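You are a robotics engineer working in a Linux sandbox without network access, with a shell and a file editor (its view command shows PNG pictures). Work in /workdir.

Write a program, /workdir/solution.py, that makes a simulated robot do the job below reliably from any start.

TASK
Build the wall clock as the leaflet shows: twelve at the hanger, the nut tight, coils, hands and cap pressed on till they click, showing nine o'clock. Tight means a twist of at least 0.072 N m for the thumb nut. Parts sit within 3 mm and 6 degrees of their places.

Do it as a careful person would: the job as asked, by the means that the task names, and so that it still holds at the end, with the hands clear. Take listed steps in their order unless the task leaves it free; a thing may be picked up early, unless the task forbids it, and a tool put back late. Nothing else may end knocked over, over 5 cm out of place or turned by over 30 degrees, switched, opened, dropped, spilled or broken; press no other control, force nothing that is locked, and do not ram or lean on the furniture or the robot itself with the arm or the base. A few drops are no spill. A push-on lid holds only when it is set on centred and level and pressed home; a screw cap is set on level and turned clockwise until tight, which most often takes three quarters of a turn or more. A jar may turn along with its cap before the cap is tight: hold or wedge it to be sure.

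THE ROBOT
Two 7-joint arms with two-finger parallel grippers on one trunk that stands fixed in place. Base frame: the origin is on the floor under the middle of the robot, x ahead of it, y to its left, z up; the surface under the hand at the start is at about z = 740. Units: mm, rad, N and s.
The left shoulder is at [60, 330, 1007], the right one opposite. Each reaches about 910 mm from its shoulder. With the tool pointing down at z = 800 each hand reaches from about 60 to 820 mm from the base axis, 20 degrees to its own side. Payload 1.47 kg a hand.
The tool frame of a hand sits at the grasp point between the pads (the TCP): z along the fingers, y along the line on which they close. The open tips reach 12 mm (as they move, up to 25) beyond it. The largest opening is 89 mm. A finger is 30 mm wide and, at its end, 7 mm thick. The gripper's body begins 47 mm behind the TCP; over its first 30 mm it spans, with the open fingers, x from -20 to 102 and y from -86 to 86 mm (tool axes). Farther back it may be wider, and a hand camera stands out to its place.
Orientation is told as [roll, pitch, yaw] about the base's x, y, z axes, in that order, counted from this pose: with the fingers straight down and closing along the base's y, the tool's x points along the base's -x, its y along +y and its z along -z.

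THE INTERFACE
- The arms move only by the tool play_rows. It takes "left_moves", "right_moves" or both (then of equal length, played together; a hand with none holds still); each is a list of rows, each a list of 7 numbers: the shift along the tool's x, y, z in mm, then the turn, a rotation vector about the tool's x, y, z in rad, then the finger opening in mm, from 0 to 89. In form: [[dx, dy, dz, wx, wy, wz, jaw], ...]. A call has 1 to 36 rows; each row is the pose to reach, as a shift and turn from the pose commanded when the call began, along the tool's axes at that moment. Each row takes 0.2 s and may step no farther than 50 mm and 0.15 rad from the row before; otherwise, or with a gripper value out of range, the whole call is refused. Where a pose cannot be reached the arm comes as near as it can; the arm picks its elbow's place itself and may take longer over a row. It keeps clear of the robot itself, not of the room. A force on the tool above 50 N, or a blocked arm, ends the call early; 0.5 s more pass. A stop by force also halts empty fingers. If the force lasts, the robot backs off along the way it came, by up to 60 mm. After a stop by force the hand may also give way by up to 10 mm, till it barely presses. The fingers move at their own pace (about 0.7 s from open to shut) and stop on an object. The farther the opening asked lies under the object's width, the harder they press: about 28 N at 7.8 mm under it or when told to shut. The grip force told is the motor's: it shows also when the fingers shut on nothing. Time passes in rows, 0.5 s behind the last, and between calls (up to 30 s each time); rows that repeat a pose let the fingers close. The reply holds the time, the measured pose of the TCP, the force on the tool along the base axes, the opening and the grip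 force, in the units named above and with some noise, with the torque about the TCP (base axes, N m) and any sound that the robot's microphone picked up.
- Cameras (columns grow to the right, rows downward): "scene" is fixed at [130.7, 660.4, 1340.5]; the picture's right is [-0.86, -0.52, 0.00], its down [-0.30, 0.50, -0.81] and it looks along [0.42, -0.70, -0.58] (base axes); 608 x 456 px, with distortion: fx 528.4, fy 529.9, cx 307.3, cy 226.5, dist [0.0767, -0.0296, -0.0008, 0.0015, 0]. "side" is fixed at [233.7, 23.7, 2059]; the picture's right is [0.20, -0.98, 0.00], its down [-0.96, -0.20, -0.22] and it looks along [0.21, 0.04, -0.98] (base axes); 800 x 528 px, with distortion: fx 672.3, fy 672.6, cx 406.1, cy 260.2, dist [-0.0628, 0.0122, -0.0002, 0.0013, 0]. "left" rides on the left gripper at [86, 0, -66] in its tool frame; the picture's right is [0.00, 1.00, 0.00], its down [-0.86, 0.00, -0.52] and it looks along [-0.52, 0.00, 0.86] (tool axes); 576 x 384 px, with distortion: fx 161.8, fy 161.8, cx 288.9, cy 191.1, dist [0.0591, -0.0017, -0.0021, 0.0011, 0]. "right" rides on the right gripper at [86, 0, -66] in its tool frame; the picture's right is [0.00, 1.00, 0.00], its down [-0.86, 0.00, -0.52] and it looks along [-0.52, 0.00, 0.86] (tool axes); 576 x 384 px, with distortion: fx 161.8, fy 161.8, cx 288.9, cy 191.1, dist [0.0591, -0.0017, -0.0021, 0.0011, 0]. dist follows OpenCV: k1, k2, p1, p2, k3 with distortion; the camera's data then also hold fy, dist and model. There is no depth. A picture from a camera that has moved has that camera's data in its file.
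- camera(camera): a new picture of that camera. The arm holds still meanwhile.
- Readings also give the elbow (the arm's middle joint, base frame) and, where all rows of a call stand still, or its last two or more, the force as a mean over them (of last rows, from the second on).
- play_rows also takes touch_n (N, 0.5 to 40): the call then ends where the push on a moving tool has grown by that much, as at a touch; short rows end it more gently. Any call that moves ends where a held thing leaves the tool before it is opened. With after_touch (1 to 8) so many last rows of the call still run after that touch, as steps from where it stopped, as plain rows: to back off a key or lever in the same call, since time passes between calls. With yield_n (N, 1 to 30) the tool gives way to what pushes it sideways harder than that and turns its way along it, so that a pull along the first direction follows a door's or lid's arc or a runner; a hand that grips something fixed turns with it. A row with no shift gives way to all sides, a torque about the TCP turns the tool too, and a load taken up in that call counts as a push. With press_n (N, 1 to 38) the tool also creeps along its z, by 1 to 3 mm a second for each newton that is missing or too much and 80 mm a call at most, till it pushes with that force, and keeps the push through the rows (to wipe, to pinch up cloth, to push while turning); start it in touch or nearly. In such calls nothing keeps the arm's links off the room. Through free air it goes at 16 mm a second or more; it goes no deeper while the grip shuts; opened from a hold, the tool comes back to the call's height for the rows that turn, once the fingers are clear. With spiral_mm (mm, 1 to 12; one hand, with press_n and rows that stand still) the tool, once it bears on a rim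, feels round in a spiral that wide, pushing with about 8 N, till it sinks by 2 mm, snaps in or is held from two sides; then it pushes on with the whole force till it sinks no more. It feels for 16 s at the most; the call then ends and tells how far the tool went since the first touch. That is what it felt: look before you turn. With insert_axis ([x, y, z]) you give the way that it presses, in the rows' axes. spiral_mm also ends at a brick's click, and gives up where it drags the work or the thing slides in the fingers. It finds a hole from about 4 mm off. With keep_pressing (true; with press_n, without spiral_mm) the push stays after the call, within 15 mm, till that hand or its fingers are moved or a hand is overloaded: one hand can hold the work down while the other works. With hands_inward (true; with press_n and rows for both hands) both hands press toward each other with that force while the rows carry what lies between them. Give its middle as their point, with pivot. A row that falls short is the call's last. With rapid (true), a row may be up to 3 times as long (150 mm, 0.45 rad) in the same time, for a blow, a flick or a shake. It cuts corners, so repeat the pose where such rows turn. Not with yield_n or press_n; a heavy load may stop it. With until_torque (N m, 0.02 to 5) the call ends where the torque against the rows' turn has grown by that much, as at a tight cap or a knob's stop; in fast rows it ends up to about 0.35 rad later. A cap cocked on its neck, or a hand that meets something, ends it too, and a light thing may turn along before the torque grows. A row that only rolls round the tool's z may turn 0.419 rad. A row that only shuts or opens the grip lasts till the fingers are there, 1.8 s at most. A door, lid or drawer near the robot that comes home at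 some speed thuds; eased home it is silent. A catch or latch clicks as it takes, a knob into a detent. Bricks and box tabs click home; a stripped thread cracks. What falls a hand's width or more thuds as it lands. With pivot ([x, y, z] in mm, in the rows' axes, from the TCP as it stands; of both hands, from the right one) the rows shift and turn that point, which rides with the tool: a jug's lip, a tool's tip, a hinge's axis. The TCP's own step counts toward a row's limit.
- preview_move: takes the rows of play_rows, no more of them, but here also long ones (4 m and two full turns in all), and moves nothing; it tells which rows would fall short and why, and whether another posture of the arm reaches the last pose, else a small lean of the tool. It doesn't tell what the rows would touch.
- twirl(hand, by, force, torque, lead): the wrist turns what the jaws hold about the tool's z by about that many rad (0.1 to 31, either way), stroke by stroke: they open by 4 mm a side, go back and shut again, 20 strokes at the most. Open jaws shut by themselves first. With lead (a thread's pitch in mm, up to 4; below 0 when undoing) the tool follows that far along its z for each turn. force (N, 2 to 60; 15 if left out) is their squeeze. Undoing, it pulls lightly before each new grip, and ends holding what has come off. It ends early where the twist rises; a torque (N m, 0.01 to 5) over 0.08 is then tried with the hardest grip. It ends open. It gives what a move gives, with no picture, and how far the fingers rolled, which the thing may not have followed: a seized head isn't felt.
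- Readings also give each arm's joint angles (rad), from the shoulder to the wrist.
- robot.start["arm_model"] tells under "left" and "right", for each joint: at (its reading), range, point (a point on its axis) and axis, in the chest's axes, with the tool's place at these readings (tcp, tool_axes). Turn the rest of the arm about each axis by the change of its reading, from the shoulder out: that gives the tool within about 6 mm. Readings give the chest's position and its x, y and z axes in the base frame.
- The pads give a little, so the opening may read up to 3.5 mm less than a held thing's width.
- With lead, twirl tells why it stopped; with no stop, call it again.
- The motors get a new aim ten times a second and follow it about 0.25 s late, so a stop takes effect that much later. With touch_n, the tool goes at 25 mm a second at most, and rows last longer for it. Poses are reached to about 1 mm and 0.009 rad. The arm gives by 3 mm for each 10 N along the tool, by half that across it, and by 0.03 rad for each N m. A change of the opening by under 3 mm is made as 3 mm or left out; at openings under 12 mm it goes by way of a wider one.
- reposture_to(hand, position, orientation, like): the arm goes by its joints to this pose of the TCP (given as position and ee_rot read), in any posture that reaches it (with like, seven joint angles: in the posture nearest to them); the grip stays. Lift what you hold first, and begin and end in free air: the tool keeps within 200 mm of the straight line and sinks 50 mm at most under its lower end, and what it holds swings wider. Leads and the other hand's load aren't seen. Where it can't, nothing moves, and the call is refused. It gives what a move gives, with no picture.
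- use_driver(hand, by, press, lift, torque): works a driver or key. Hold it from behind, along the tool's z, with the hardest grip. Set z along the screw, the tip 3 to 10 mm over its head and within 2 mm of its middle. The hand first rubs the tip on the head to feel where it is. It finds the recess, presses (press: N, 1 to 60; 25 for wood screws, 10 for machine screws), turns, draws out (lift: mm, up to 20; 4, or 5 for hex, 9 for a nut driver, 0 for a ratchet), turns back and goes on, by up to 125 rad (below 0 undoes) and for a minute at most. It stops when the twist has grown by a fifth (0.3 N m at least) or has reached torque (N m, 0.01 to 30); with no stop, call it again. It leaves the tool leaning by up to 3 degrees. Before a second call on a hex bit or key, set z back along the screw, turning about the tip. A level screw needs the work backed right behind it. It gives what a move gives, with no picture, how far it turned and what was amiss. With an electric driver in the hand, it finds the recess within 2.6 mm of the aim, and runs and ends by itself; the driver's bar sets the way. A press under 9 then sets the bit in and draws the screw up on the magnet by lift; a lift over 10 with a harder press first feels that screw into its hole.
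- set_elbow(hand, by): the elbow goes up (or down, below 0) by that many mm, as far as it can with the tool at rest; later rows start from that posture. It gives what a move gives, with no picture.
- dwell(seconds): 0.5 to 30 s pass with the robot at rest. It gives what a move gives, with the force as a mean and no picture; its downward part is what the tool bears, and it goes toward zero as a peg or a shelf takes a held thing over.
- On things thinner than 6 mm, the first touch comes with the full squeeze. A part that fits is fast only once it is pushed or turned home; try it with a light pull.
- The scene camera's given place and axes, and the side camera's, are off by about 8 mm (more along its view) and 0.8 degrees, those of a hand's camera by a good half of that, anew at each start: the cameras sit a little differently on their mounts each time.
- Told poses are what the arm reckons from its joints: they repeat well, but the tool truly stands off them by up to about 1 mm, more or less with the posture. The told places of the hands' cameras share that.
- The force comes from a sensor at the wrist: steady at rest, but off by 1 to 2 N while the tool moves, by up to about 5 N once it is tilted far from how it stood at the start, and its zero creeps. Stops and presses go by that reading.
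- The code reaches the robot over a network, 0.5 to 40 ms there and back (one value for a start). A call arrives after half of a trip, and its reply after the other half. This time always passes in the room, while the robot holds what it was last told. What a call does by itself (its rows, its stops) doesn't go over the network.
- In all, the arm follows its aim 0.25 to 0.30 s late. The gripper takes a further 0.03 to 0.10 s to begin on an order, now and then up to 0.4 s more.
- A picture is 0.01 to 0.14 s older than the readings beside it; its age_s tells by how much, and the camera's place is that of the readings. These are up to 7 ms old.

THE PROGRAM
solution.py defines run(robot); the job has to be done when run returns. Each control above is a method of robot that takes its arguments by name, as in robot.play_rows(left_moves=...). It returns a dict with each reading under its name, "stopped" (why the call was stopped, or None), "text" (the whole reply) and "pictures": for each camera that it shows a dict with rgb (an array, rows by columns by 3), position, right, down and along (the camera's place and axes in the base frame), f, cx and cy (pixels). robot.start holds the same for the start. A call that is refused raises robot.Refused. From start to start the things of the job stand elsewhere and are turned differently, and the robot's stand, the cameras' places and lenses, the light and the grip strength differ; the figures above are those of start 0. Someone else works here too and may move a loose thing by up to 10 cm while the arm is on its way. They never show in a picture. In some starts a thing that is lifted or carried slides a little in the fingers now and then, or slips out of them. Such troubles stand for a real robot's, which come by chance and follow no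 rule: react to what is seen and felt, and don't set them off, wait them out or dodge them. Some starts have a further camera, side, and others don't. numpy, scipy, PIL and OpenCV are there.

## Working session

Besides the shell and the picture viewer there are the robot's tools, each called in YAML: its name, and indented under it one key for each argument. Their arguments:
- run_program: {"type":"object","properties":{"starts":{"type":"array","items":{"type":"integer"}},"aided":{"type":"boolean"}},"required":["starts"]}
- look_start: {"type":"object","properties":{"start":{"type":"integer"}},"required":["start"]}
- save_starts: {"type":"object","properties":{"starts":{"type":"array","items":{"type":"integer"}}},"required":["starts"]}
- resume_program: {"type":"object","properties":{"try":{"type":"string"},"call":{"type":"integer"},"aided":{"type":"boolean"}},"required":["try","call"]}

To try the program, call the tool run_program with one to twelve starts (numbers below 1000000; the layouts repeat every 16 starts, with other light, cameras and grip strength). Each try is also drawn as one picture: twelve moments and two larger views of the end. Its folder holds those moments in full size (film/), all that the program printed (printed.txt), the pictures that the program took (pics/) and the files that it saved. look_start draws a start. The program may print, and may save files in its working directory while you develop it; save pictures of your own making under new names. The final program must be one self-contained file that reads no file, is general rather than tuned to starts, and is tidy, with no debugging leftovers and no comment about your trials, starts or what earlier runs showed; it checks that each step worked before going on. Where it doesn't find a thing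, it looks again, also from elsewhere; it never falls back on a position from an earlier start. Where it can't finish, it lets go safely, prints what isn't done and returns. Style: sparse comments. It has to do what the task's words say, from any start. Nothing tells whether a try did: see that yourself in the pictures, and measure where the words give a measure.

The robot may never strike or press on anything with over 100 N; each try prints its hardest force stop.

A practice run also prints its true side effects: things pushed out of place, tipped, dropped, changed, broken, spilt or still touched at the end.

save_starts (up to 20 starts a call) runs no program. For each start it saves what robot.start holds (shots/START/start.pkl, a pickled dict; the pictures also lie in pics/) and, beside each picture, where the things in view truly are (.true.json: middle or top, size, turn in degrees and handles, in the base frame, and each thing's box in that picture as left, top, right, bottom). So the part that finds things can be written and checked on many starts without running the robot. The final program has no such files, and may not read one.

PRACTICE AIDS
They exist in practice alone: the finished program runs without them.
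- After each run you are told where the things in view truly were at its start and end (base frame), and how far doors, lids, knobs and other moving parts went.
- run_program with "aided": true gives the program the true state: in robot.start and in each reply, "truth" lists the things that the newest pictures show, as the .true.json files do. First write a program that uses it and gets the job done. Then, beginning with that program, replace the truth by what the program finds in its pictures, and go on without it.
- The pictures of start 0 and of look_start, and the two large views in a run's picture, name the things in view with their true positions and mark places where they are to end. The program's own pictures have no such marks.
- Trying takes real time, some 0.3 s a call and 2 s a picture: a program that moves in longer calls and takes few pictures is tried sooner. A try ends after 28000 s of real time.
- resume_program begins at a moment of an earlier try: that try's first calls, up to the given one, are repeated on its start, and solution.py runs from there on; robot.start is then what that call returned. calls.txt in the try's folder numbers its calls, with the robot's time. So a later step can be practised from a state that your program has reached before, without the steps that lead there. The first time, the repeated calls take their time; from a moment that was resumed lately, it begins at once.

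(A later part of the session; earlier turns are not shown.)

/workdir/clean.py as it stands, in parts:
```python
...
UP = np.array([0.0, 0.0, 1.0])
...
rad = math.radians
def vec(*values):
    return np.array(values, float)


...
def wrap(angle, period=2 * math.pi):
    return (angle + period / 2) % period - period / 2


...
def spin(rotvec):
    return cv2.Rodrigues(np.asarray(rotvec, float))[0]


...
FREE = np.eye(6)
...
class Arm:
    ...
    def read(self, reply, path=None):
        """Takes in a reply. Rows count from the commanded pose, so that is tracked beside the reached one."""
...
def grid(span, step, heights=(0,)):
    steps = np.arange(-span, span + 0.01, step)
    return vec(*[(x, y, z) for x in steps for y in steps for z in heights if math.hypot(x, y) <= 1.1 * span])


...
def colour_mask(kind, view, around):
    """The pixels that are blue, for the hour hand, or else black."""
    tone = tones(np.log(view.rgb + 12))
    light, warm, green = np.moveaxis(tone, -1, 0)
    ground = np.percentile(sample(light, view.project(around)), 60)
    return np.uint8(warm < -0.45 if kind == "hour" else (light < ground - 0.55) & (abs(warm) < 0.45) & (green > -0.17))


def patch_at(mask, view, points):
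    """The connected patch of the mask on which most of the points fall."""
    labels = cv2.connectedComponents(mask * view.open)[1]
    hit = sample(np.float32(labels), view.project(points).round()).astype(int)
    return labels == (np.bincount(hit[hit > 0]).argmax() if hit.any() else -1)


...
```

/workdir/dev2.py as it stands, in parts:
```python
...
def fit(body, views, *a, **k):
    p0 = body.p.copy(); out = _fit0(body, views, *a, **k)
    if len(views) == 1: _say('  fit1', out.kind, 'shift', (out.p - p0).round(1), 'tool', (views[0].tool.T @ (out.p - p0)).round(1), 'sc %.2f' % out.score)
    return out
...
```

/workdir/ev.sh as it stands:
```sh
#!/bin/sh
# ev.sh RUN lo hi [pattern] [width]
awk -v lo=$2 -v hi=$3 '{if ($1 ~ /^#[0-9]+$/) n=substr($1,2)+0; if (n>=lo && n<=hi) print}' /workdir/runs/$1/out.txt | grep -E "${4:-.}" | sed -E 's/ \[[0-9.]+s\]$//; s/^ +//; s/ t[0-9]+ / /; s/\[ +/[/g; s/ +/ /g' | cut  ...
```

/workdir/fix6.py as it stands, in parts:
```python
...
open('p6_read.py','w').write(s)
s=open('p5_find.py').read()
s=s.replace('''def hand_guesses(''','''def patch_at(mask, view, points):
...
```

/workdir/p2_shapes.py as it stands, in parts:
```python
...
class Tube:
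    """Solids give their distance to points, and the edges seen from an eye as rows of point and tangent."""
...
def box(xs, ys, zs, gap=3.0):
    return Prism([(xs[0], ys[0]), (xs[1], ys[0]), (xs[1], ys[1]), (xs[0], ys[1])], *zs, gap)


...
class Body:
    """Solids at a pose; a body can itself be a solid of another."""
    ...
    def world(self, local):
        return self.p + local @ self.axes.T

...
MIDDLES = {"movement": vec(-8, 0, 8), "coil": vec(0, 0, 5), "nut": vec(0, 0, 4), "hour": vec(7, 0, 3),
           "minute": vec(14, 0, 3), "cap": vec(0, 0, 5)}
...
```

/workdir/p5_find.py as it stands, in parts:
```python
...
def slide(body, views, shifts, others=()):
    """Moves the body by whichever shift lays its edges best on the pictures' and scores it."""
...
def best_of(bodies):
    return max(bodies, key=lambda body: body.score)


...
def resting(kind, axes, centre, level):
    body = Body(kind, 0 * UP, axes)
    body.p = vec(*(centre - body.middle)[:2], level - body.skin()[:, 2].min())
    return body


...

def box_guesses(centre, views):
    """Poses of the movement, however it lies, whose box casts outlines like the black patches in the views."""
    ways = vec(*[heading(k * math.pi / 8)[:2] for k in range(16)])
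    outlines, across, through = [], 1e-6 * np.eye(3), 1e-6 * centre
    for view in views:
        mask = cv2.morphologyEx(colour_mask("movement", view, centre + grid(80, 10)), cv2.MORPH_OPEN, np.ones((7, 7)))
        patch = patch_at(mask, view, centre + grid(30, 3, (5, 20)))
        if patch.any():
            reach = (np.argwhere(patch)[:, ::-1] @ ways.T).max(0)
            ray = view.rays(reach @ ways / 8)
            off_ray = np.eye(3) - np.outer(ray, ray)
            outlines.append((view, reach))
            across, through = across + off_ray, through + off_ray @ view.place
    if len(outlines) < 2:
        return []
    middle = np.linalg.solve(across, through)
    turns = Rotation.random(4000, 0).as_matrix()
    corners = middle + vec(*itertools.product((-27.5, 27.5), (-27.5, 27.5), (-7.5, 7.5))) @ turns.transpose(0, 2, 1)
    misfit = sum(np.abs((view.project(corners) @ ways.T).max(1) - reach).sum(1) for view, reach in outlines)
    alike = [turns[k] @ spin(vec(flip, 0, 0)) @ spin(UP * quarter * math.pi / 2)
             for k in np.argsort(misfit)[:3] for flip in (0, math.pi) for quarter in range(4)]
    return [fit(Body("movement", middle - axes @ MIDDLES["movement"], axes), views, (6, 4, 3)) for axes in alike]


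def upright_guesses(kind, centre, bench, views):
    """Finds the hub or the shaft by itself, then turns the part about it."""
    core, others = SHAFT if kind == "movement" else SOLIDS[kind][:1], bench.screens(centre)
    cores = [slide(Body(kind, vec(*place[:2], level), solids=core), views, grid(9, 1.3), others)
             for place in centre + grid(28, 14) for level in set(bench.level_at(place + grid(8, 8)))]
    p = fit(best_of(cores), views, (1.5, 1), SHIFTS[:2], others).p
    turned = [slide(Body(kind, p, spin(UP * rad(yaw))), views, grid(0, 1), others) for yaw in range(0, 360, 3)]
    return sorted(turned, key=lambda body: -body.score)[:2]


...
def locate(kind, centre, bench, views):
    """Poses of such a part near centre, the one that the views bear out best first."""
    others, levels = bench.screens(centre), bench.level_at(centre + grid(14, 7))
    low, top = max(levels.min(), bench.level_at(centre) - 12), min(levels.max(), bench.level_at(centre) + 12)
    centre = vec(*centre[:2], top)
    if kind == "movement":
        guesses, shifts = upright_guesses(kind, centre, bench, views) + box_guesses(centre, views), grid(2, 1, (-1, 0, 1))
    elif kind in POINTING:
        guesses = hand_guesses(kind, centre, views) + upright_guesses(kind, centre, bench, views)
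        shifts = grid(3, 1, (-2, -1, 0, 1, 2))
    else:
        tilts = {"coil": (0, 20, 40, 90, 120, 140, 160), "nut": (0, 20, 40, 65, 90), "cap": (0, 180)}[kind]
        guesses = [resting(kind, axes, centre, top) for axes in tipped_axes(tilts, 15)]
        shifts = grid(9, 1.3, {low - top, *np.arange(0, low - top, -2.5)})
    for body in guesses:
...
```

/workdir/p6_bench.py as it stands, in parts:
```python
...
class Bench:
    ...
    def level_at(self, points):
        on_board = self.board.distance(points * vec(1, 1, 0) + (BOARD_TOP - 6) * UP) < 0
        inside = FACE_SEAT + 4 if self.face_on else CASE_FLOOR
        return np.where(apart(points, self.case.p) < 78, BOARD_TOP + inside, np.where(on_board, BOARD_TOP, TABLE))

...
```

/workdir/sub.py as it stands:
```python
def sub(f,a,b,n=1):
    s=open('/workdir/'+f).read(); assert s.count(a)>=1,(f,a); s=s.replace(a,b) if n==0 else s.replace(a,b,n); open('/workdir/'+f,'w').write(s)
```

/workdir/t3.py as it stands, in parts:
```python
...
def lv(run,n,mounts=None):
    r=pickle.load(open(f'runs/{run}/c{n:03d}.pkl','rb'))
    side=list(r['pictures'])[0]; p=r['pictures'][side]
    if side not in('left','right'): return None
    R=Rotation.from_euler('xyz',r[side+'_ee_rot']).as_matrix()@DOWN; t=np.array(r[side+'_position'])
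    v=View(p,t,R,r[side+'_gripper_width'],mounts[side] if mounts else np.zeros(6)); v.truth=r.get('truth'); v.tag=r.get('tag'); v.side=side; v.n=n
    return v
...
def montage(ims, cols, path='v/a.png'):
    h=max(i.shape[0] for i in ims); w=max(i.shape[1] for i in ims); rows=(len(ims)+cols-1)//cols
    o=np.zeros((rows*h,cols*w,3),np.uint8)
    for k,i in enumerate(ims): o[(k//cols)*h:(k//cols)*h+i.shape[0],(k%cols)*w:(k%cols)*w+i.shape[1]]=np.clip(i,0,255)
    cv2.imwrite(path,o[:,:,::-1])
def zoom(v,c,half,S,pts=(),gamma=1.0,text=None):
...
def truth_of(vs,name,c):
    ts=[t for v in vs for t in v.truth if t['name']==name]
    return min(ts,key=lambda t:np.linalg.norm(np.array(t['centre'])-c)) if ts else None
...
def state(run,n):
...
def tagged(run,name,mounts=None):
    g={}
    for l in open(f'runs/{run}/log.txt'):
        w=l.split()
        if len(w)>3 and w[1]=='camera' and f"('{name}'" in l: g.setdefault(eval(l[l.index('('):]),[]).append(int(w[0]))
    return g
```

run_program:
  starts: [12,14,15,0]
  aided: true

```text
start 12: the program ran to its end; ended at 1446 s after 563 calls; force stops 1, the hardest at 50 N; side effects: none; picture: runs/024_start12/film.png
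truly, at the start (base frame, mm): clock movement middle [775.0, 119.0, 776.0], turned -2.0 degrees; pink clock face middle [643.0, 285.0, 768.0], turned -140.0 degrees; hour coil middle [509.0, -17.0, 760.0], turned -67.0 degrees; hour coil middle [504.0, -93.0, 760.0], turned -172.0 degrees; hour coil middle [574.0, -15.0, 760.0], turned -100.0 degrees; hour coil middle [593.0, -95.0, 760.0], turned -90.0 degrees; thumb nut middle [576.0, -183.0, 756.0], turned -27.0 degrees; hour hand middle [638.0, -103.0, 755.0], turned 77.0 degrees; minute hand middle [752.0, -169.0, 755.0], turned -6.0 degrees; pearl cap middle [554.0, -148.0, 758.0], turned 115.0 degrees; clock case middle [621.0, 90.0, 769.0], turned -90.0 degrees; green work board middle [643.0, 90.0, 757.0], turned -90.0 degrees
truly, at the end (base frame, mm): clock movement middle [598.0, 90.0, 785.0], turned -90.0 degrees; pink clock face middle [606.0, 90.0, 782.0], turned -90.0 degrees; hour coil middle [666.0, 90.0, 788.0], turned 41.0 degrees; hour coil middle [607.0, 150.0, 788.0], turned -9.0 degrees; hour coil middle [546.0, 90.0, 788.0], turned 58.0 degrees; hour coil middle [606.0, 30.0, 788.0], turned -135.0 degrees; thumb nut middle [606.0, 90.0, 784.0], turned -87.0 degrees; hour hand middle [606.0, 103.0, 793.0], turned -91.0 degrees; minute hand middle [626.0, 91.0, 801.0], turned -88.0 degrees; pearl cap middle [606.0, 90.0, 810.0], turned 91.0 degrees
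#455 Once more, as the minute hand slipped in the fingers
#562 The clock is built.

start 14: the program ran to its end; ended at 495 s after 217 calls; force stops 0; side effects: none; picture: runs/024_start14/film.png
truly, at the start (base frame, mm): clock movement middle [772.0, -14.0, 776.0], turned -9.0 degrees; pink clock face middle [643.0, 335.0, 768.0], turned -140.0 degrees; hour coil middle [538.0, 15.0, 760.0], turned -90.0 degrees; hour coil middle [552.0, -33.0, 760.0], turned 8.0 degrees; hour coil middle [593.0, 15.0, 760.0], turned -90.0 degrees; hour coil middle [593.0, -45.0, 760.0], turned -90.0 degrees; thumb nut middle [577.0, -85.0, 756.0], turned -77.0 degrees; hour hand middle [711.0, -50.0, 755.0], turned 70.0 degrees; minute hand middle [669.0, -148.0, 752.0], turned 26.0 degrees; pearl cap middle [490.0, -112.0, 746.0], turned -67.0 degrees; clock case middle [621.0, 140.0, 769.0], turned -90.0 degrees; green work board middle [643.0, 140.0, 757.0], turned -90.0 degrees
truly, at the end (base frame, mm): clock movement middle [579.0, 35.0, 786.0], turned -86.0 degrees; pink clock face middle [643.0, 335.0, 768.0], turned -140.0 degrees; hour coil middle [524.0, 15.0, 760.0], turned -90.0 degrees; hour coil middle [552.0, -33.0, 760.0], turned 8.0 degrees; hour coil middle [593.0, 15.0, 760.0], turned -90.0 degrees; hour coil middle [593.0, -45.0, 760.0], turned -90.0 degrees; thumb nut middle [577.0, -85.0, 756.0], turned -77.0 degrees; hour hand middle [711.0, -50.0, 755.0], turned 70.0 degrees; minute hand middle [669.0, -148.0, 752.0], turned 26.0 degrees; pearl cap middle [490.0, -112.0, 746.0], turned -67.0 degrees
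#76 Once more, as the movement slipped in the fingers
#214 Stopped, as no movement was found. Not done: movement, face, coil, coil, coil, coil, nut, hour hand, minute hand, cap

start 15: the program ran to its end; ended at 1971 s after 791 calls; force stops 0; side effects: none; picture: runs/024_start15/film.png
truly, at the start (base frame, mm): clock movement middle [656.0, -66.0, 776.0], turned 106.0 degrees; pink clock face middle [593.0, 335.0, 768.0], turned -140.0 degrees; hour coil middle [488.0, 15.0, 760.0], turned -90.0 degrees; hour coil middle [458.0, -27.0, 760.0], turned 101.0 degrees; hour coil middle [543.0, 15.0, 760.0], turned -90.0 degrees; hour coil middle [513.0, -45.0, 760.0], turned -120.0 degrees; thumb nut middle [543.0, -105.0, 756.0], turned -90.0 degrees; hour hand middle [587.0, -31.0, 755.0], turned -48.0 degrees; minute hand middle [665.0, -147.0, 745.0], turned -98.0 degrees; pearl cap middle [465.0, -81.0, 758.0], turned -56.0 degrees; clock case middle [571.0, 140.0, 769.0], turned -90.0 degrees; green work board middle [593.0, 140.0, 757.0], turned -90.0 degrees
truly, at the end (base frame, mm): clock movement middle [550.0, 140.0, 785.0], turned -89.0 degrees; pink clock face middle [558.0, 139.0, 782.0], turned -89.0 degrees; hour coil middle [558.0, 200.0, 788.0], turned 24.0 degrees; hour coil middle [619.0, 140.0, 788.0], turned 53.0 degrees; hour coil middle [559.0, 80.0, 788.0], turned -156.0 degrees; hour coil middle [499.0, 139.0, 788.0], turned 159.0 degrees; thumb nut middle [558.0, 140.0, 784.0], turned -77.0 degrees; hour hand middle [557.0, 153.0, 793.0], turned -87.0 degrees; minute hand middle [578.0, 140.0, 801.0], turned -90.0 degrees; pearl cap middle [558.0, 140.0, 810.0], turned -131.0 degrees; clock case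 middle [572.0, 140.0, 769.0], turned -89.0 degrees
#107 Once more, as the face slipped in the fingers
#197 Once more, as the coil slipped in the fingers
#323 Once more, as the coil slipped in the fingers
#485 Once more, as the hour hand slipped in the fingers
#564 Once more, as the minute hand slipped in the fingers
#669 Once more, as the cap slipped in the fingers
#711 Once more, as the cap slipped in the fingers
#790 The clock is built.

start 0: the program ran to its end; ended at 514 s after 235 calls; force stops 0; side effects: none; picture: runs/024_start0/film.png
truly, at the start (base frame, mm): clock movement middle [706.0, -112.0, 776.0], turned 91.0 degrees; pink clock face middle [593.0, 285.0, 768.0], turned -140.0 degrees; hour coil middle [438.0, 20.0, 748.0], turned -64.0 degrees; hour coil middle [426.0, -100.0, 747.0], turned -155.0 degrees; hour coil middle [543.0, -35.0, 760.0], turned -90.0 degrees; hour coil middle [543.0, -95.0, 760.0], turned -90.0 degrees; thumb nut middle [519.0, -138.0, 756.0], turned 101.0 degrees; hour hand middle [610.0, -72.0, 755.0], turned -98.0 degrees; minute hand middle [638.0, -193.0, 755.0], turned -141.0 degrees; pearl cap middle [361.0, -47.0, 746.0], turned -148.0 degrees; clock case middle [571.0, 90.0, 769.0], turned -90.0 degrees; green work board middle [593.0, 90.0, 757.0], turned -90.0 degrees
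truly, at the end (base frame, mm): clock movement middle [434.0, -150.0, 773.0], turned 43.0 degrees; pink clock face middle [593.0, 285.0, 768.0], turned -140.0 degrees; hour coil middle [438.0, 20.0, 748.0], turned -64.0 degrees; hour coil middle [426.0, -100.0, 747.0], turned -155.0 degrees; hour coil middle [543.0, -35.0, 760.0], turned -90.0 degrees; hour coil middle [543.0, -95.0, 760.0], turned -90.0 degrees; thumb nut middle [519.0, -138.0, 756.0], turned 101.0 degrees; hour hand middle [610.0, -72.0, 755.0], turned -98.0 degrees; minute hand middle [638.0, -193.0, 755.0], turned -141.0 degrees; pearl cap middle [361.0, -47.0, 746.0], turned -148.0 degrees
#86 Once more, as the movement slipped in the fingers
#232 Stopped, as no movement was found. Not done: movement, face, coil, coil, coil, coil, nut, hour hand, minute hand, cap
```

```bash
cd /workdir; ./ev.sh 024_start14 55 220 '' 260 | sed -E 's/board p.* \/ movement/ movement/' | head -40;  ./ev.sh 024_start0 55 240 '' 460 | sed -E 's/board p.* \/ movement/ movement/'| head -40
```

```text
#56 confirm case 0.29
#56 sight_case case p[607.3 139.4 752. ] yaw -0.1 tilt 0 sc 0.29 | err [-0.7 -0.6 0. ] T0
#66 locate movement p[772.6 -6.3 752. ] yaw 81.2 tilt 0 sc 0.46 | err [-0.6 -0.2 0.3] T0 dyaw 0.2
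#66 examine movement at [770. -20. 760.] -> movement p[772.6 -6.3 752. ] yaw 81.2 tilt 0 sc 0.46 | err [-0.6 -0.2 0.3] T0 dyaw 0.2
#66 plan_fitting None
#66 plan_ferry right az -165 lean 15 x_up -0.26 pt [4. 0. 19.7] jaw 20
#70 fit1 movement shift [-0.3 0.3 0. ] tool [0.2 0.4 -0. ] sc 0.47
#72 seize right width 7.6
#73 plan_laying [431.6 -13.4 783.9] z_axis [-0.19 -0.17 -0.97] -> movement p[430.7 -14.1 740.1] yaw -72.4 tilt 0 sc 0.00 | err [-343.7 7.4 -32.6] T0 dyaw -153.4
#74 TESTDROP movement [579. 26. 823.]
Once more, as the movement slipped in the fingers
#90 overview board p[642.8 139.2 752. ] yaw -0.1 tilt 0 sc 0.36 | err [-0.2 -0.8 0. ] T0 / case p[607.4 138.7 752. ] yaw -0.1 tilt 0 sc 0.47 | err [-0.6 -1.3 0. ] T0 / face p[643.8 335. 759.6] yaw 0.0 tilt 1 sc 0.00 | err [0.9 -0.1 -2. ] T0 dyaw 50.0 / movemen
#90 recover done
#102 confirm case 0.32
#102 sight_case case p[607.4 139.5 752. ] yaw -0.1 tilt 0 sc 0.32 | err [-0.6 -0.6 0. ] T0
#110 locate movement p[586.1 34.8 752. ] yaw 3.3 tilt 0 sc 0.22 | err [-0.8 -0.7 -9.7] T27 dyaw -0.7
#118 locate movement p[585.1 34.8 752. ] yaw 93.2 tilt 0 sc 0.19 | err [6.5 -8.2 -9.7] T27 dyaw 89.2
#118 examine movement at [575. 28. 760.] -> None
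#130 overview board p[642.5 138.9 752. ] yaw -0.1 tilt 0 sc 0.36 | err [-0.5 -1.1 0. ] T0 / case p[607.4 138.5 752. ] yaw -0.1 tilt 0 sc 0.48 | err [-0.6 -1.6 0. ] T0 / face p[644. 334.6 759.9] yaw 0.0 tilt 0 sc 0.00 | err [1.1 -0.4 -1.7] T0 dyaw 50.0 / moveme
#142 locate movement p[585.3 34.4 752. ] yaw 92.8 tilt 0 sc 0.22 | err [6.7 -8.6 -9.7] T27 dyaw 88.8
#150 locate movement p[578.3 34.1 752. ] yaw 93.3 tilt 0 sc 0.20 | err [-0.2 -8.9 -9.7] T27 dyaw 89.3
#150 examine movement at [575. 28. 760.] -> None
#162 overview board p[642.9 138.6 752. ] yaw -0.1 tilt 0 sc 0.35 | err [-0.1 -1.4 0. ] T0 / case p[607.5 138.5 752. ] yaw -0.1 tilt 0 sc 0.46 | err [-0.5 -1.5 0. ] T0 / face p[643.9 334.6 759.7] yaw 0.0 tilt 1 sc 0.00 | err [0.9 -0.4 -1.9] T0 dyaw 50.0 / movem
#174 locate movement p[579.1 23. 780. ] yaw -85.8 tilt 150 sc 0.23 | err [-0.2 -17.1 -31.1] T27 dyaw -89.8
#182 locate movement p[578.9 23.2 779.5] yaw -86.7 tilt 150 sc 0.22 | err [0.3 -17.1 -31.5] T27 dyaw -90.7
#182 examine movement at [575. 28. 760.] -> None
#194 overview board p[642.7 139.2 752. ] yaw -0.1 tilt 0 sc 0.35 | err [-0.3 -0.8 0. ] T0 / case p[607.5 138.7 752. ] yaw -0.1 tilt 0 sc 0.48 | err [-0.5 -1.4 0. ] T0 / face p[644. 334.8 759.7] yaw 0.0 tilt 1 sc 0.00 | err [1. -0.2 -1.9] T0 dyaw 50.0 / movemen
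#206 locate movement p[585.8 34.8 752. ] yaw 3.4 tilt 0 sc 0.19 | err [-1.2 -0.7 -9.7] T27 dyaw -0.6
#214 locate movement p[585.2 34.2 752. ] yaw 92.6 tilt 0 sc 0.20 | err [6.6 -8.8 -9.7] T27 dyaw 88.6
#214 examine movement at [574. 29. 760.] -> None
Stopped, as no movement was found. Not done: movement, face, coil, coil, coil, coil, nut, hour hand, minute hand, cap
#217 END
#59 confirm case 0.46
#59 sight_case case p[557.9 90.2 752. ] yaw 0.0 tilt 0 sc 0.46 | err [-0.1 0.2 0. ] T0
#71 locate movement p[698. -111.9 752. ] yaw -178.5 tilt 0 sc 0.46 | err [0. 0.3 0.3] T0 dyaw 0.5
#77 locate movement p[698. -111.8 752. ] yaw -178.9 tilt 0 sc 0.47 | err [0. 0.3 0.3] T0 dyaw 0.1
#77 examine movement at [703. -116. 760.] -> movement p[698. -111.8 752. ] yaw -178.9 tilt 0 sc 0.47 | err [0. 0.3 0.3] T0 dyaw 0.1
#77 plan_fitting None
#77 plan_ferry right az 90 lean 0 x_up 0.00 pt [0. 0. 17.7] jaw 20
#80 fit1 movement shift [0.1 -0.3 0. ] tool [-0.3 0.1 0. ] sc 0.49
#82 seize right width 7.5
#83 plan_laying [374.6 -168.1 781.5] z_axis [0. 0. -1.] -> movement p[374.6 -168.1 740.1] yaw 116.8 tilt 0 sc 0.00 | err [-326.9 -63.3 -32.6] T0 dyaw -64.2
#84 TESTDROP movement [445. -144. 802.]
Once more, as the movement slipped in the fingers
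#102 overview  movement p[440.6 -149.9 752. ] yaw 0.0 tilt 0 sc 0.00 | err [-1.4 0.1 3.3] T14 dyaw -133.0
#102 recover done
#114 confirm case 0.50
#114 sight_case case p[558. 90.3 752. ] yaw -0.0 tilt 0 sc 0.50 | err [-0. 0.3 0. ] T0
#126 locate movement p[435. -144.1 740. ] yaw 136.6 tilt 0 sc 0.12 | err [6.8 0.4 -8.7] T14 dyaw 3.6
#132 locate movement p[435.5 -145. 740. ] yaw 128.2 tilt 0 sc 0.13 | err [6.4 -1.3 -8.7] T14 dyaw -4.8
#132 examine movement at [433. -150. 760.] -> None
#148 overview  movement p[440.3 -150.4 752. ] yaw 0.0 tilt 0 sc 0.00 | err [-1.7 -0.4 3.3] T14 dyaw -133.0
#160 locate movement p[439. -145. 752.] yaw 136.0 tilt 0 sc 0.15 | err [10.8 -0.6 3.3] T14 dyaw 3.0
#168 locate movement p[433.3 -144. 740. ] yaw 135.9 tilt 0 sc 0.10 | err [5. 0.4 -8.7] T14 dyaw 2.9
#168 examine movement at [432. -150. 760.] -> None
#180 overview  movement p[440.3 -150.4 752. ] yaw 0.0 tilt 0 sc 0.00 | err [-1.7 -0.4 3.3] T14 dyaw -133.0
#192 locate movement p[435.8 -144.4 740. ] yaw 134.8 tilt 0 sc 0.12 | err [7.5 -0.1 -8.7] T14 dyaw 1.8
#200 locate movement p[431.7 -143.6 740. ] yaw 135.4 tilt 0 sc 0.11 | err [3.4 0.7 -8.7] T14 dyaw 2.4
#200 examine movement at [432. -150. 760.] -> None
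#212 overview  movement p[440.4 -150.6 752. ] yaw 0.0 tilt 0 sc 0.00 | err [-1.6 -0.6 3.3] T14 dyaw -133.0
#224 locate movement p[435.4 -144.2 740. ] yaw 134.9 tilt 0 sc 0.13 | err [7.1 0.1 -8.7] T14 dyaw 1.9
#232 locate movement p[433.3 -144.2 740. ] yaw 136.4 tilt 0 sc 0.10 | err [5.1 0.3 -8.7] T14 dyaw 3.4
#232 examine movement at [432. -151. 760.] -> None
Stopped, as no movement was found. Not done: movement, face, coil, coil, coil, coil, nut, hour hand, minute hand, cap
#235 END
```

```bash
cd /workdir && cat s28.py; cat p2_shapes.py | sed -n 88,168p; sed -n 95,170p p3_view.py
```

```text
exec(open('/workdir/t3.py').read())
ims=[]
for a in sys.argv[1:]:
    run,n=a.split(':'); n=int(n); G=tagged(run,'examine')
    key=[k for k,v in G.items() if v[0]-3<=n<=v[-1]+1][-1]; b,m=state(run,G[key][-1]); vs=[lv(run,k,m) for k in G[key]]
    name=[k for k,v in KIND.items() if v==key[1]][0]; t=truth_of(vs,name,vs[0].tcp)
    ims+=[zoom(v,t['centre'],18,5,[],gamma=1.3,text=(v.n,t['tilt'])) for v in vs]+[np.zeros((180,180,3))]*(7-len(vs))
montage(ims,7)
    rows = np.vstack([solid.edges(vec(*eye) * 999) for solid in solids for eye in ((1, 0, 0), (0, 1, 0), (1, 1, 0))])
    return np.unique(rows[:, :3].round(1), axis=0)


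class Body:
    """Solids at a pose; a body can itself be a solid of another."""

    def __init__(self, kind, p, axes=np.eye(3), solids=None):
        self.kind, self.p, self.axes = kind, np.array(p, float), axes
        self.solids = solids or SOLIDS[kind]
        self.score = 0.0

    @property
    def middle(self):
        return self.world(MIDDLES.get(self.kind, 0 * UP))

    @property
    def tilt(self):
        return math.acos(np.clip(self.axes[2, 2], -1, 1))

    @property
    def yaw(self):
        return bearing(self.axes[:, 0])

    def copy(self):
        return Body(self.kind, self.p, self.axes, self.solids)

    def skin(self):
        return self.world(skin_of(tuple(self.solids)))

    def within(self, p, axes):
        return Body(self.kind, (self.p - p) @ axes, axes.T @ self.axes, self.solids)

    def riding(self, p, axes):
        return Body(self.kind, p + axes @ self.p, axes @ self.axes, self.solids)

    def world(self, local):
        return self.p + local @ self.axes.T

    def distance(self, points):
        local = (points - self.p) @ self.axes
        return np.min([solid.distance(local) for solid in self.solids], 0)

    def edges(self, eye):
        rows = np.vstack([solid.edges((eye - self.p) @ self.axes) for solid in self.solids])
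        points, tangents = self.world(rows[:, :3]), rows[:, 3:] @ self.axes.T
        return np.c_[points, tangents][~self.hides(points, eye)]

    def hides(self, points, eye):
        steps = vec(0.6, 1.4, 2.5, 4, 6.5, 10, 14, 19, 25, 33, 42)[:, None, None]
        return self.distance(points + steps * unit(eye - points)).min(0) < -0.12


# Each part stands on its own z = 0; its x points to twelve, or along a clock hand.
PINS = [60 * heading(k * math.pi / 2) for k in range(4)]
BAY = [box(sorted((x0 - 8, x1 - 8)), sorted((side * y0, side * 32)), (8, 16.6))
       for side in (1, -1) for x0, x1, y0 in ((-32, 32, 28.75), (28.75, 32, 14), (-28.75, -32, 14))]
SHAFT = [Tube(4, 15, 28.7), Tube(2.6, 28.7, 36.8), Tube(1.5, 36.8, 48.4)]
SOLIDS = {
    "board": [box((-140, 140), (-280, 280), (-12, 0), 8)],
    "case": [Tube(78, 8, 23.4, 70), box((76, 104), (-12, 12), (18, 20)), *BAY,
             *[Tube(r, low, high, at=pin[:2]) for pin in PINS for r, low, high in ((6.2, 8, 24), (2.8, 24, 33.6))]],
    "face": [Tube(80, 0, 4), Tube(79, 4, 12, 72.5)],
    "dial": [Marks(circle(4 * UP, 4.05, gap=1.0), *[circle(pin + 4 * UP, 3.35, gap=1.0) for pin in PINS])],
    "movement": [box((-35.6, 19.4), (-27.5, 27.5), (0, 15)), *SHAFT],
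    "coil": [Tube(10.4, 0, 8, 3.0), Ball(4.5, 11.9)],
    "nut": [Tube(10.9, 0, 7.5, 4.3)],
    "hour": [Tube(6.9, 0, 6.8, 2.7), pointer(2.4, 25.5, 31, 3.6)],
    "minute": [Tube(5.9, 0, 6.7, 1.7), pointer(2.25, 37.3, 45.5, 3.8)],
    "cap": [Ball(6.5, 5.0, 0)],
    "pin": [Tube(2.8, 4, 9.6)],
    "shaft": SHAFT,
    "spot": [Tube(11, 0, 17)],
}
MIDDLES = {"movement": vec(-8, 0, 8), "coil": vec(0, 0, 5), "nut": vec(0, 0, 4), "hour": vec(7, 0, 3),
           "minute": vec(14, 0, 3), "cap": vec(0, 0, 5)}
POINTING = {"hour": math.pi / 2, "minute": 0.0}
ROUND = ("coil", "nut", "cap")
LEVEL = rad(9)


        clear = peak * middle ** 2 / (middle ** 2 + FAINT ** 2)
        best = np.arange(len(points)), (clear * middle ** 0.3 * np.exp(-0.5 * (places / reach) ** 2)).argmax(1)
        return across * np.sign(scale)[:, None], places[best] / np.abs(scale), np.abs(scale), clear[best]


FINGER_EDGES = np.vstack([line((-14.4, 0.27, -20), (-14.4, 0.27, -7), 1), line((-10, 0.3, -1.15), (9, 0.3, -1.15), 1),
                          line((16, 3, -2.6), (16, 5.5, -2.6), 1), line((16, 6.8, -5), (16, 6.8, -13), 1)])


def edge_terms(view, points, tangents, reach):
    """Least-squares terms in pixels: the move of a point across its edge, the miss, and a weight."""
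    across, offset, scale, clear = view.edge_offsets(points, tangents, reach)
    return across * scale[:, None], offset * scale, clear / (1 + (2 * offset * scale / reach) ** 2)


def seen_edges(body, view, others=()):
    points, tangents = np.hsplit(body.edges(view.place), 2)
    keep = view.sees(points)
    for other in others:
        keep &= ~other.hides(points, view.place)
    return points[keep], tangents[keep]


FREE = np.eye(6)
SHIFTS, FLAT = FREE[:3], FREE[[0, 1, 5]]


def fit(body, views, reaches=(3, 2, 1.2, 0.8), freedom=FREE, others=()):
    """Draws the body's edges onto those in the pictures; freedom's rows are the allowed shifts and turns."""
    for reach in reaches:
        middle = body.middle
        normal, push, agree, count = np.diag([1, 1, 1, 60, 60, 60]) * 0.5 / reach, np.zeros(6), 0.0, 1e-9
        for view in views:
            points, tangents = seen_edges(body, view, others)
            if len(points) > 3:
                across, miss, weight = edge_terms(view, points, tangents, reach)
                jac = np.c_[across, np.cross(points - middle, across)]
                normal, push = normal + jac.T @ (jac * weight[:, None]), push + jac.T @ (weight * miss)
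                agree, count = agree + weight.sum(), count + len(points)
        step = freedom.T @ np.linalg.solve(freedom @ normal @ freedom.T, freedom @ push)
        body.axes = spin(step[3:]) @ body.axes
        body.p = body.p + middle + step[:3] - body.middle
        body.score = agree / count
    return body


def finger_points(view):
    rows = np.vstack([(FINGER_EDGES + vec(0, view.jaw / 2, tip_depth(view.jaw), 0, 0, 0)) * vec(1, side, 1, 1, side, 1)
                      for side in (1, -1)])
    return view.tcp + rows[:, :3] @ view.tool.T, rows[:, 3:] @ view.tool.T


def calibrate(mount, finger_views, dial=None, dial_views=()):
    """The camera's shift and turn on its mount, from the fingers' outlines and the dial's holes."""
    level = dial.p[2] if dial else 0
    stiff = np.r_[[0.04] * 3, [1.2e4] * 3, 0, 0, 0.5, 0] + 1e-6
    for reach in ((8, 6, 4) if dial is None else ()) + (2.5, 2, 1.5, 1, 0.8):
        normal = np.diag(stiff)
        push = -stiff * np.r_[mount, 0, 0, dial.p[2] - level if dial else 0, 0]
        for view in [*finger_views, *dial_views]:
            view.set_mount(mount)
            on_dial = view in dial_views
            points, tangents = seen_edges(dial, view) if on_dial else finger_points(view)
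            if len(points):
                across, miss, weight = edge_terms(view, points, tangents, reach)
                moved = np.c_[across, np.cross(points - dial.p, across)[:, 2]] if on_dial else np.zeros((len(miss), 4))
                jac = np.c_[-across @ view.tool, -np.cross(points - view.place, across) @ view.tool, moved]
                weight = weight * (0.3 if on_dial else 1.0)
                normal, push = normal + jac.T @ (jac * weight[:, None]), push + jac.T @ (weight * miss)
        step = np.linalg.solve(normal, push)
        mount = mount + step[:6]
        if dial:
            dial.p, dial.axes = dial.p + step[6:9], spin(step[9] * UP) @ dial.axes
    return mount
```

```bash
cd /workdir && cat > s33.py <<'E'
exec(open('/workdir/t3.py').read())
ims=[]
for a in sys.argv[1:]:
    run,n=a.split(':'); n=int(n); G=tagged(run,'examine')
    key=[k for k,v in G.items() if v[0]-3<=n<=v[-1]+1][-1]; b,m=state(run,G[key][-1]); vs=[lv(run,k,m) for k in G[key]][:4]
    t=truth_of(vs,'clock movement',vs[0].tcp); c=vec(*t['centre'][:2],b.level_at(np.array(t['centre'])))
    ims+=[zoom(v,c+15*UP,70,2,[],gamma=0.7,text=(v.n,t['tilt'])) for v in vs]
    for v in vs:
        mask=cv2.morphologyEx(colour_mask('movement',v,c+grid(80,10)),cv2.MORPH_OPEN,np.ones((7,7)))
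        patch=patch_at(mask,v,c+grid(30,3,(5,20)))
        keep=v.rgb; v.rgb=np.stack([mask*120.+patch*130,mask*120.,mask*120.],-1).astype(np.float32); ims.append(zoom(v,c+15*UP,70,2)); v.rgb=keep
montage(ims,4)
E
python3 s33.py 024_start14:110 024_start0:126
```

```text
(no output)
```

View /workdir/v/a.png

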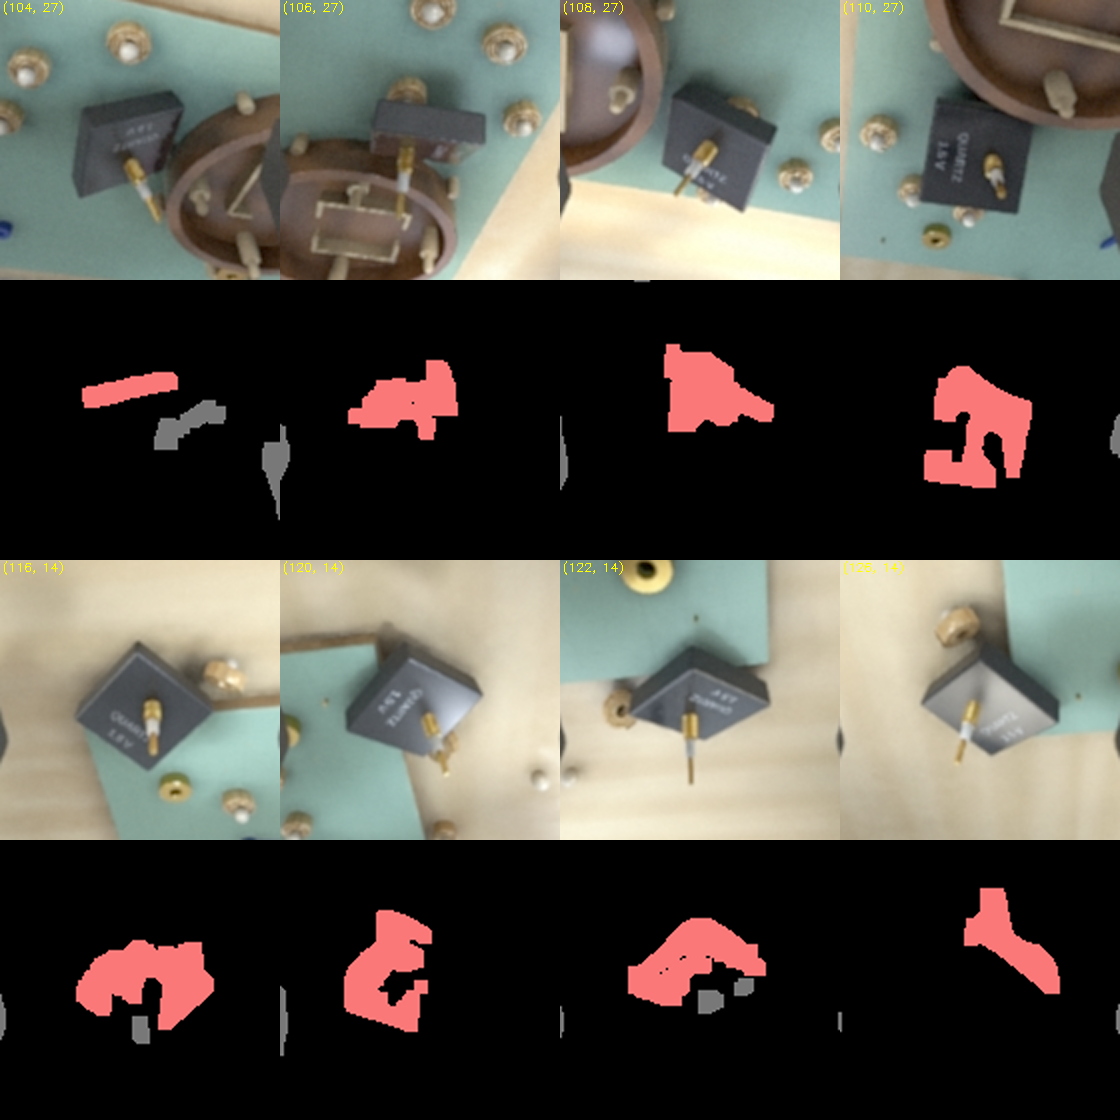

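```bash
cd /workdir && sed -n 1,95p p3_view.py; sed -n 1,86p p2_shapes.py
```

```text
FAINT = 0.04
TINTS = np.float32([[0.33, 0.33, 0.33], [0.8, 0, -0.8], [-0.4, 0.8, -0.4]])


def sample(image, pixels):
    flat = np.asarray(pixels, np.float32).reshape(-1, 2)
    padded = np.vstack([flat, np.zeros((-len(flat) % 512, 2), np.float32)]).reshape(-1, 512, 2)
    values = cv2.remap(image, padded, None, cv2.INTER_LINEAR, borderMode=cv2.BORDER_REPLICATE)
    return values.reshape(-1, *image.shape[2:])[:len(flat)].reshape(np.shape(pixels)[:-1] + image.shape[2:])


def finger_hulls(jaw):
    half, tip = jaw / 2, tip_depth(jaw)
    blocks = [(16.5, [(half - 0.5, tip), (half + 7.5, tip), (half - 0.5, tip - 40), (half + 7.5, tip - 40)]),
              (13, [(half + 7, tip - 12), (half + 13, tip - 14), (half + 3, tip - 42), (half + 15, tip - 42)]),
              (18, [(half + 2, tip - 36), (half + 16, tip - 34), (half + 24, tip - 58), (64, -70), (9, -70)]),
              (28, [(0, -46), (50, -46), (0, -70), (50, -70)])]
    return [vec(*[(x, side * y, z) for y, z in corners for x in (-width, width)])
            for side in (1, -1) for width, corners in blocks]


class View:
    def __init__(self, picture, tcp, tool, jaw, mount):
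        self.rgb = np.asarray(picture["rgb"])[..., :3].astype(np.float32)
        self.focal = vec(picture["f"], picture.get("fy", picture["f"]))
        self.centre = vec(picture["cx"], picture["cy"])
        self.dist = np.asarray(picture.get("dist", np.zeros(5)), float)
        self.tcp, self.tool, self.jaw = tcp, tool, jaw
        self.set_mount(mount)

    def set_mount(self, mount):
        self.place = self.tcp + self.tool @ (LENS_PLACE + mount[:3])
        self.axes = self.tool @ spin(mount[3:6]) @ LENS_AXES
        self.open = np.zeros(self.rgb.shape[:2], np.uint8)
        self.open[4:-4, 4:-4] = 1
        for hull in finger_hulls(self.jaw):
            pixels = cv2.convexHull(np.int32(self.project(self.tcp + hull @ self.tool.T) * 16))
            cv2.fillConvexPoly(self.open, pixels, 0, shift=4)

    def project(self, points):
        local = (points - self.place) @ self.axes
        depth = np.maximum(local[..., 2], 1e-3)
        x, y = np.clip(local[..., 0] / depth, -3, 3), np.clip(local[..., 1] / depth, -3, 3)
        k1, k2, p1, p2, k3 = self.dist
        r2 = np.minimum(x * x + y * y, 9.0)
        gain = 1 + r2 * (k1 + r2 * (k2 + r2 * k3))
        u = x * gain + 2 * p1 * x * y + p2 * (r2 + 2 * x * x)
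        v = y * gain + p1 * (r2 + 2 * y * y) + 2 * p2 * x * y
        return np.stack([u, v], -1) * self.focal + self.centre

    def rays(self, pixels):
        flat = (np.asarray(pixels, float).reshape(-1, 1, 2) - self.centre) / self.focal
        flat = cv2.undistortPointsIter(flat, np.eye(3), self.dist, None, None, (3, 30, 1e-7)).reshape(-1, 2)
        return unit(np.c_[flat, np.ones(len(flat))] @ self.axes.T).reshape(np.shape(pixels)[:-1] + (3,))

    def sees(self, points):
        """Whether points are in the picture and not behind a finger."""
        return sample(self.open, self.project(points)) > 0

    def colours(self, points):
        return sample(self.rgb, self.project(points))

    @cached_property
    def tensor(self):
        """Squared relative contrast by doubled direction, at twice the picture's size."""
        fine = cv2.GaussianBlur(cv2.resize(self.rgb, None, fx=2, fy=2, interpolation=cv2.INTER_CUBIC), (0, 0), 1.1)
        light = cv2.GaussianBlur(fine.mean(2), (0, 0), 6) + 20
        fine = cv2.transform(fine, TINTS)
        gx, gy = cv2.Sobel(fine, -1, 1, 0) / 4, cv2.Sobel(fine, -1, 0, 1) / 4
        return np.dstack([(gx * gx - gy * gy).sum(2), 2 * (gx * gy).sum(2)]) / light[..., None] ** 2

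    @cached_property
    def soft_tensor(self):
        size = np.linalg.norm(self.tensor, axis=-1, keepdims=True)
        return cv2.resize(cv2.GaussianBlur(self.tensor / (size + 4 * FAINT ** 2), (0, 0), 1.5), None, fx=0.5, fy=0.5)

    def edge_normals(self, points, tangents):
        pixels = self.project(points)
        along = unit(self.project(points + 0.3 * tangents) - pixels + 1e-9)
        x, y = along[:, 1], -along[:, 0]
        return pixels, np.c_[x, y], np.c_[x * x - y * y, 2 * x * y]

    def edge_offsets(self, points, tangents, reach):
        """For each model edge point: the way across the edge, how far along it the picture's edge lies
        (mm), the pixels per mm, and how clear that edge is (0 to 1)."""
        across = unit(np.cross(points - self.place, tangents))
        pixels, normal, twice = self.edge_normals(points, tangents)
        scale = ((self.project(points + 0.3 * across) - pixels) * normal).sum(-1) / 0.3
        steps = np.arange(-math.ceil(reach * 3) - 1, math.ceil(reach * 3) + 2) / 2
        tensor = sample(self.tensor, 2 * (pixels[:, None] + steps[:, None] * normal[:, None]) + 0.5)
        energy = np.sqrt(np.maximum((tensor * twice[:, None]).sum(-1), 0))
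        before, middle, after = energy[:, :-2], energy[:, 1:-1], energy[:, 2:]
        peak = (middle > before) & (middle >= after)
        places = steps[1:-1] + 0.25 * (after - before) / np.maximum(2 * middle - before - after, 1e-9) * peak
        clear = peak * middle ** 2 / (middle ** 2 + FAINT ** 2)
def line(a, b, gap=1.5):
    a, b = np.array(a, float), np.array(b, float)
    count = max(2, round(np.linalg.norm(b - a) / gap))
    shares = (np.arange(count)[:, None] + 0.5) / count
    return np.c_[a + shares * (b - a), np.tile(unit(b - a), (count, 1))]


def circle(centre, radius, axis=UP, gap=1.5):
    angles = np.linspace(0, 2 * math.pi, int(np.clip(2 * math.pi * radius / gap, 10, 120)), endpoint=False)[:, None]
    first = unit(np.cross(axis, vec(0.31, 0.89, 0.13)))
    outward = np.cos(angles) * first + np.sin(angles) * np.cross(axis, first)
    return np.c_[centre + radius * outward, np.cross(axis, outward)]


class Tube:
    """Solids give their distance to points, and the edges seen from an eye as rows of point and tangent."""

    def __init__(self, radius, low, high, hole=0.0, at=(0.0, 0.0)):
        self.radius, self.low, self.high, self.hole, self.at = radius, low, high, hole, vec(*at, 0)
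        self.rims = np.vstack([circle(self.at + z * UP, r) for z in (low, high) for r in (radius, hole) if r])

    def distance(self, p):
        r = np.hypot(p[..., 0] - self.at[0], p[..., 1] - self.at[1])
        across = np.maximum(r - self.radius, self.hole - r) if self.hole else r - self.radius
        return np.maximum(across, np.maximum(self.low - p[..., 2], p[..., 2] - self.high))

    def edges(self, eye):
        towards = eye - self.at
        swing = math.acos(min(1, self.radius / max(1e-6, math.hypot(*towards[:2]))))
        feet = [self.at + self.radius * heading(bearing(towards) + side * swing) for side in (-1, 1) if swing]
        return np.vstack([self.rims] + [line(foot + self.low * UP, foot + self.high * UP) for foot in feet])


class Prism:
    def __init__(self, corners, low, high, gap=2.0):
        self.low, self.high = low, high
        feet = np.c_[corners, np.zeros(len(corners))]
        ends = np.roll(feet, -1, 0)
        self.normals = unit(np.cross(ends - feet, UP))
        self.levels = (self.normals * feet).sum(1)
        self.lines = np.vstack([line(a + z * UP, b + z * UP, gap) for a, b in zip(feet, ends) for z in (low, high)]
                               + [line(a + low * UP, a + high * UP, gap) for a in feet if high - low > 5])

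    def distance(self, p):
        return np.maximum((p @ self.normals.T - self.levels).max(-1), np.maximum(self.low - p[..., 2], p[..., 2] - self.high))

    def edges(self, eye):
        return self.lines


def box(xs, ys, zs, gap=3.0):
    return Prism([(xs[0], ys[0]), (xs[1], ys[0]), (xs[1], ys[1]), (xs[0], ys[1])], *zs, gap)


def pointer(half, shoulder, length, thick):
    return Prism([(4, -half), (shoulder, -half), (length, 0), (shoulder, half), (4, half)], 0, thick, 1.5)


class Ball:
    def __init__(self, radius, z, cut=None):
        self.radius, self.centre = radius, z * UP
        self.cut = z - radius if cut is None else cut

    def distance(self, p):
        return np.maximum(np.linalg.norm(p - self.centre, axis=-1) - self.radius, self.cut - p[..., 2])

    def edges(self, eye):
        outline = circle(self.centre, self.radius, unit(eye - self.centre), 1.0)
        rim = circle(self.cut * UP, math.sqrt(max(0.01, self.radius ** 2 - (self.centre[2] - self.cut) ** 2)), gap=1.0)
        facing = ((rim[:, :3] - self.centre) * (eye - rim[:, :3])).sum(1) > 0
        shown = (facing != (eye[2] < self.cut)) & (self.cut > self.centre[2] - self.radius)
        return np.vstack([outline[outline[:, 2] > self.cut], rim[shown]])


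class Marks:
    def __init__(self, *rows):
        self.rows = np.vstack(rows)

    def distance(self, p):
        return np.full(p.shape[:-1], 999.0)

    def edges(self, eye):
        return self.rows


@lru_cache(64)
```

```bash
cd /workdir && python3 - <<'E'
from sub import sub
s=open('p5_find.py').read()
a=s.index('def box_guesses'); b=s.index('def upright_guesses')
s=s[:a]+'''def box_guesses(centre, drop, views, others):
    """Finds the movement's box, however it lies, then tries the shaft on it in every way that it could stand."""
    shifts = grid(17.5, 2.5, {0, -drop / 2, -drop})
    boxes = [slide(resting("box", axes @ spin(UP * rad(yaw)), centre, centre[2]), views, shifts)
             for axes in tipped_axes((0, 12, 24, 36, 50, 70, 90), 22) for yaw in range(0, 90, 15)]
    boxes.sort(key=lambda body: -body.score)
    best = best_of(fit(body, views, (5, 4, 3, 2, 1.2), FREE, others) for body in boxes[:20])
    alike = [best.axes @ spin(vec(flip, 0, 0)) @ spin(UP * quarter * math.pi / 2) for flip in (0, math.pi) for quarter in range(4)]
    return [Body("movement", best.p - axes @ MIDDLES["movement"], axes) for axes in alike]


'''+s[b:]
open('p5_find.py','w').write(s)
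sub('p5_find.py','box_guesses(centre, views), grid(2, 1, (-1, 0, 1))','box_guesses(centre, top - low, views, others), grid(2, 1, (-1, 0, 1))')
sub('p2_shapes.py','''    "coil": [Tube(10.4''','''    "box": [box((-27.5, 27.5), (-27.5, 27.5), (-7.5, 7.5), 6)],
    "coil": [Tube(10.4''')
E
cat > s34.py <<'E'
exec(open('/workdir/t3.py').read())
for a in sys.argv[1:]:
  run=a; G=tagged(run,'examine')
  for key,ks in G.items():
    if key[1]!='movement': continue
    b,m=state(run,ks[-1]); b0,_=state(run,key[2]); vs=[lv(run,k,m) for k in ks][:4]
    t=truth_of(vs,'clock movement',vs[0].tcp)
    if t is None: continue
    c=(b0.movement or b.movement).middle; t0=time.time()
    o=locate('movement',c,b,vs)[0]
    print(run,key[2],len(vs),'c-err',(c-t['centre'])[:2].round(),'tilt %.0f T%d sc %.2f'%(math.degrees(o.tilt),t['tilt'],o.score),'err',(o.world(vec(-8,0,24.3))-t['centre']).round(1),'dyaw %.0f'%wrap(math.degrees(o.yaw)-t['yaw']-90,360),'%.1fs'%(time.time()-t0),flush=True)
E
python3 s34.py 024_start14 & python3 s34.py 024_start0 020_start11; wait
```

```text
024_start0 59 4 c-err [-3. -4.] tilt 0 T0 sc 0.46 err [0.  0.3 0.3] dyaw 1 3.1s
024_start14 56 4 c-err [-2. -6.] tilt 0 T0 sc 0.46 err [-0.6 -0.2  0.3] dyaw 0 3.6s
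024_start0 114 4 c-err [-1.  0.] tilt 13 T14 sc 0.44 err [-0.2  0.3 -0.6] dyaw -2 3.1s
024_start14 102 4 c-err [-4. -7.] tilt 27 T27 sc 0.44 err [-0.6 -0.6 -1.1] dyaw -0 4.2s
024_start0 148 4 c-err [-2. -0.] tilt 13 T14 sc 0.44 err [-0.2  0.4 -0.3] dyaw -1 3.1s
024_start14 130 4 c-err [-4. -7.] tilt 27 T27 sc 0.44 err [-0.8 -1.  -1.1] dyaw -0 4.2s
024_start0 180 4 c-err [-2. -0.] tilt 13 T14 sc 0.42 err [-0.   0.4 -0.2] dyaw -1 3.1s
024_start0 212 4 c-err [-2. -1.] tilt 13 T14 sc 0.43 err [-0.1  0.4 -0.4] dyaw -2 3.0s
024_start14 162 4 c-err [-4. -7.] tilt 27 T27 sc 0.41 err [-0.8 -1.1 -1. ] dyaw -0 4.1s
020_start11 63 4 c-err [-2.  2.] tilt 0 T0 sc 0.48 err [-0.1  0.6  0.3] dyaw -1 3.0s
020_start11 84 4 c-err [325. -13.] tilt 21 T0 sc 0.82 err [332.   -7.1  26. ] dyaw -105 1.6s
024_start14 194 4 c-err [-5. -6.] tilt 27 T27 sc 0.44 err [-0.9 -1.1 -0.9] dyaw -0 4.1s
```

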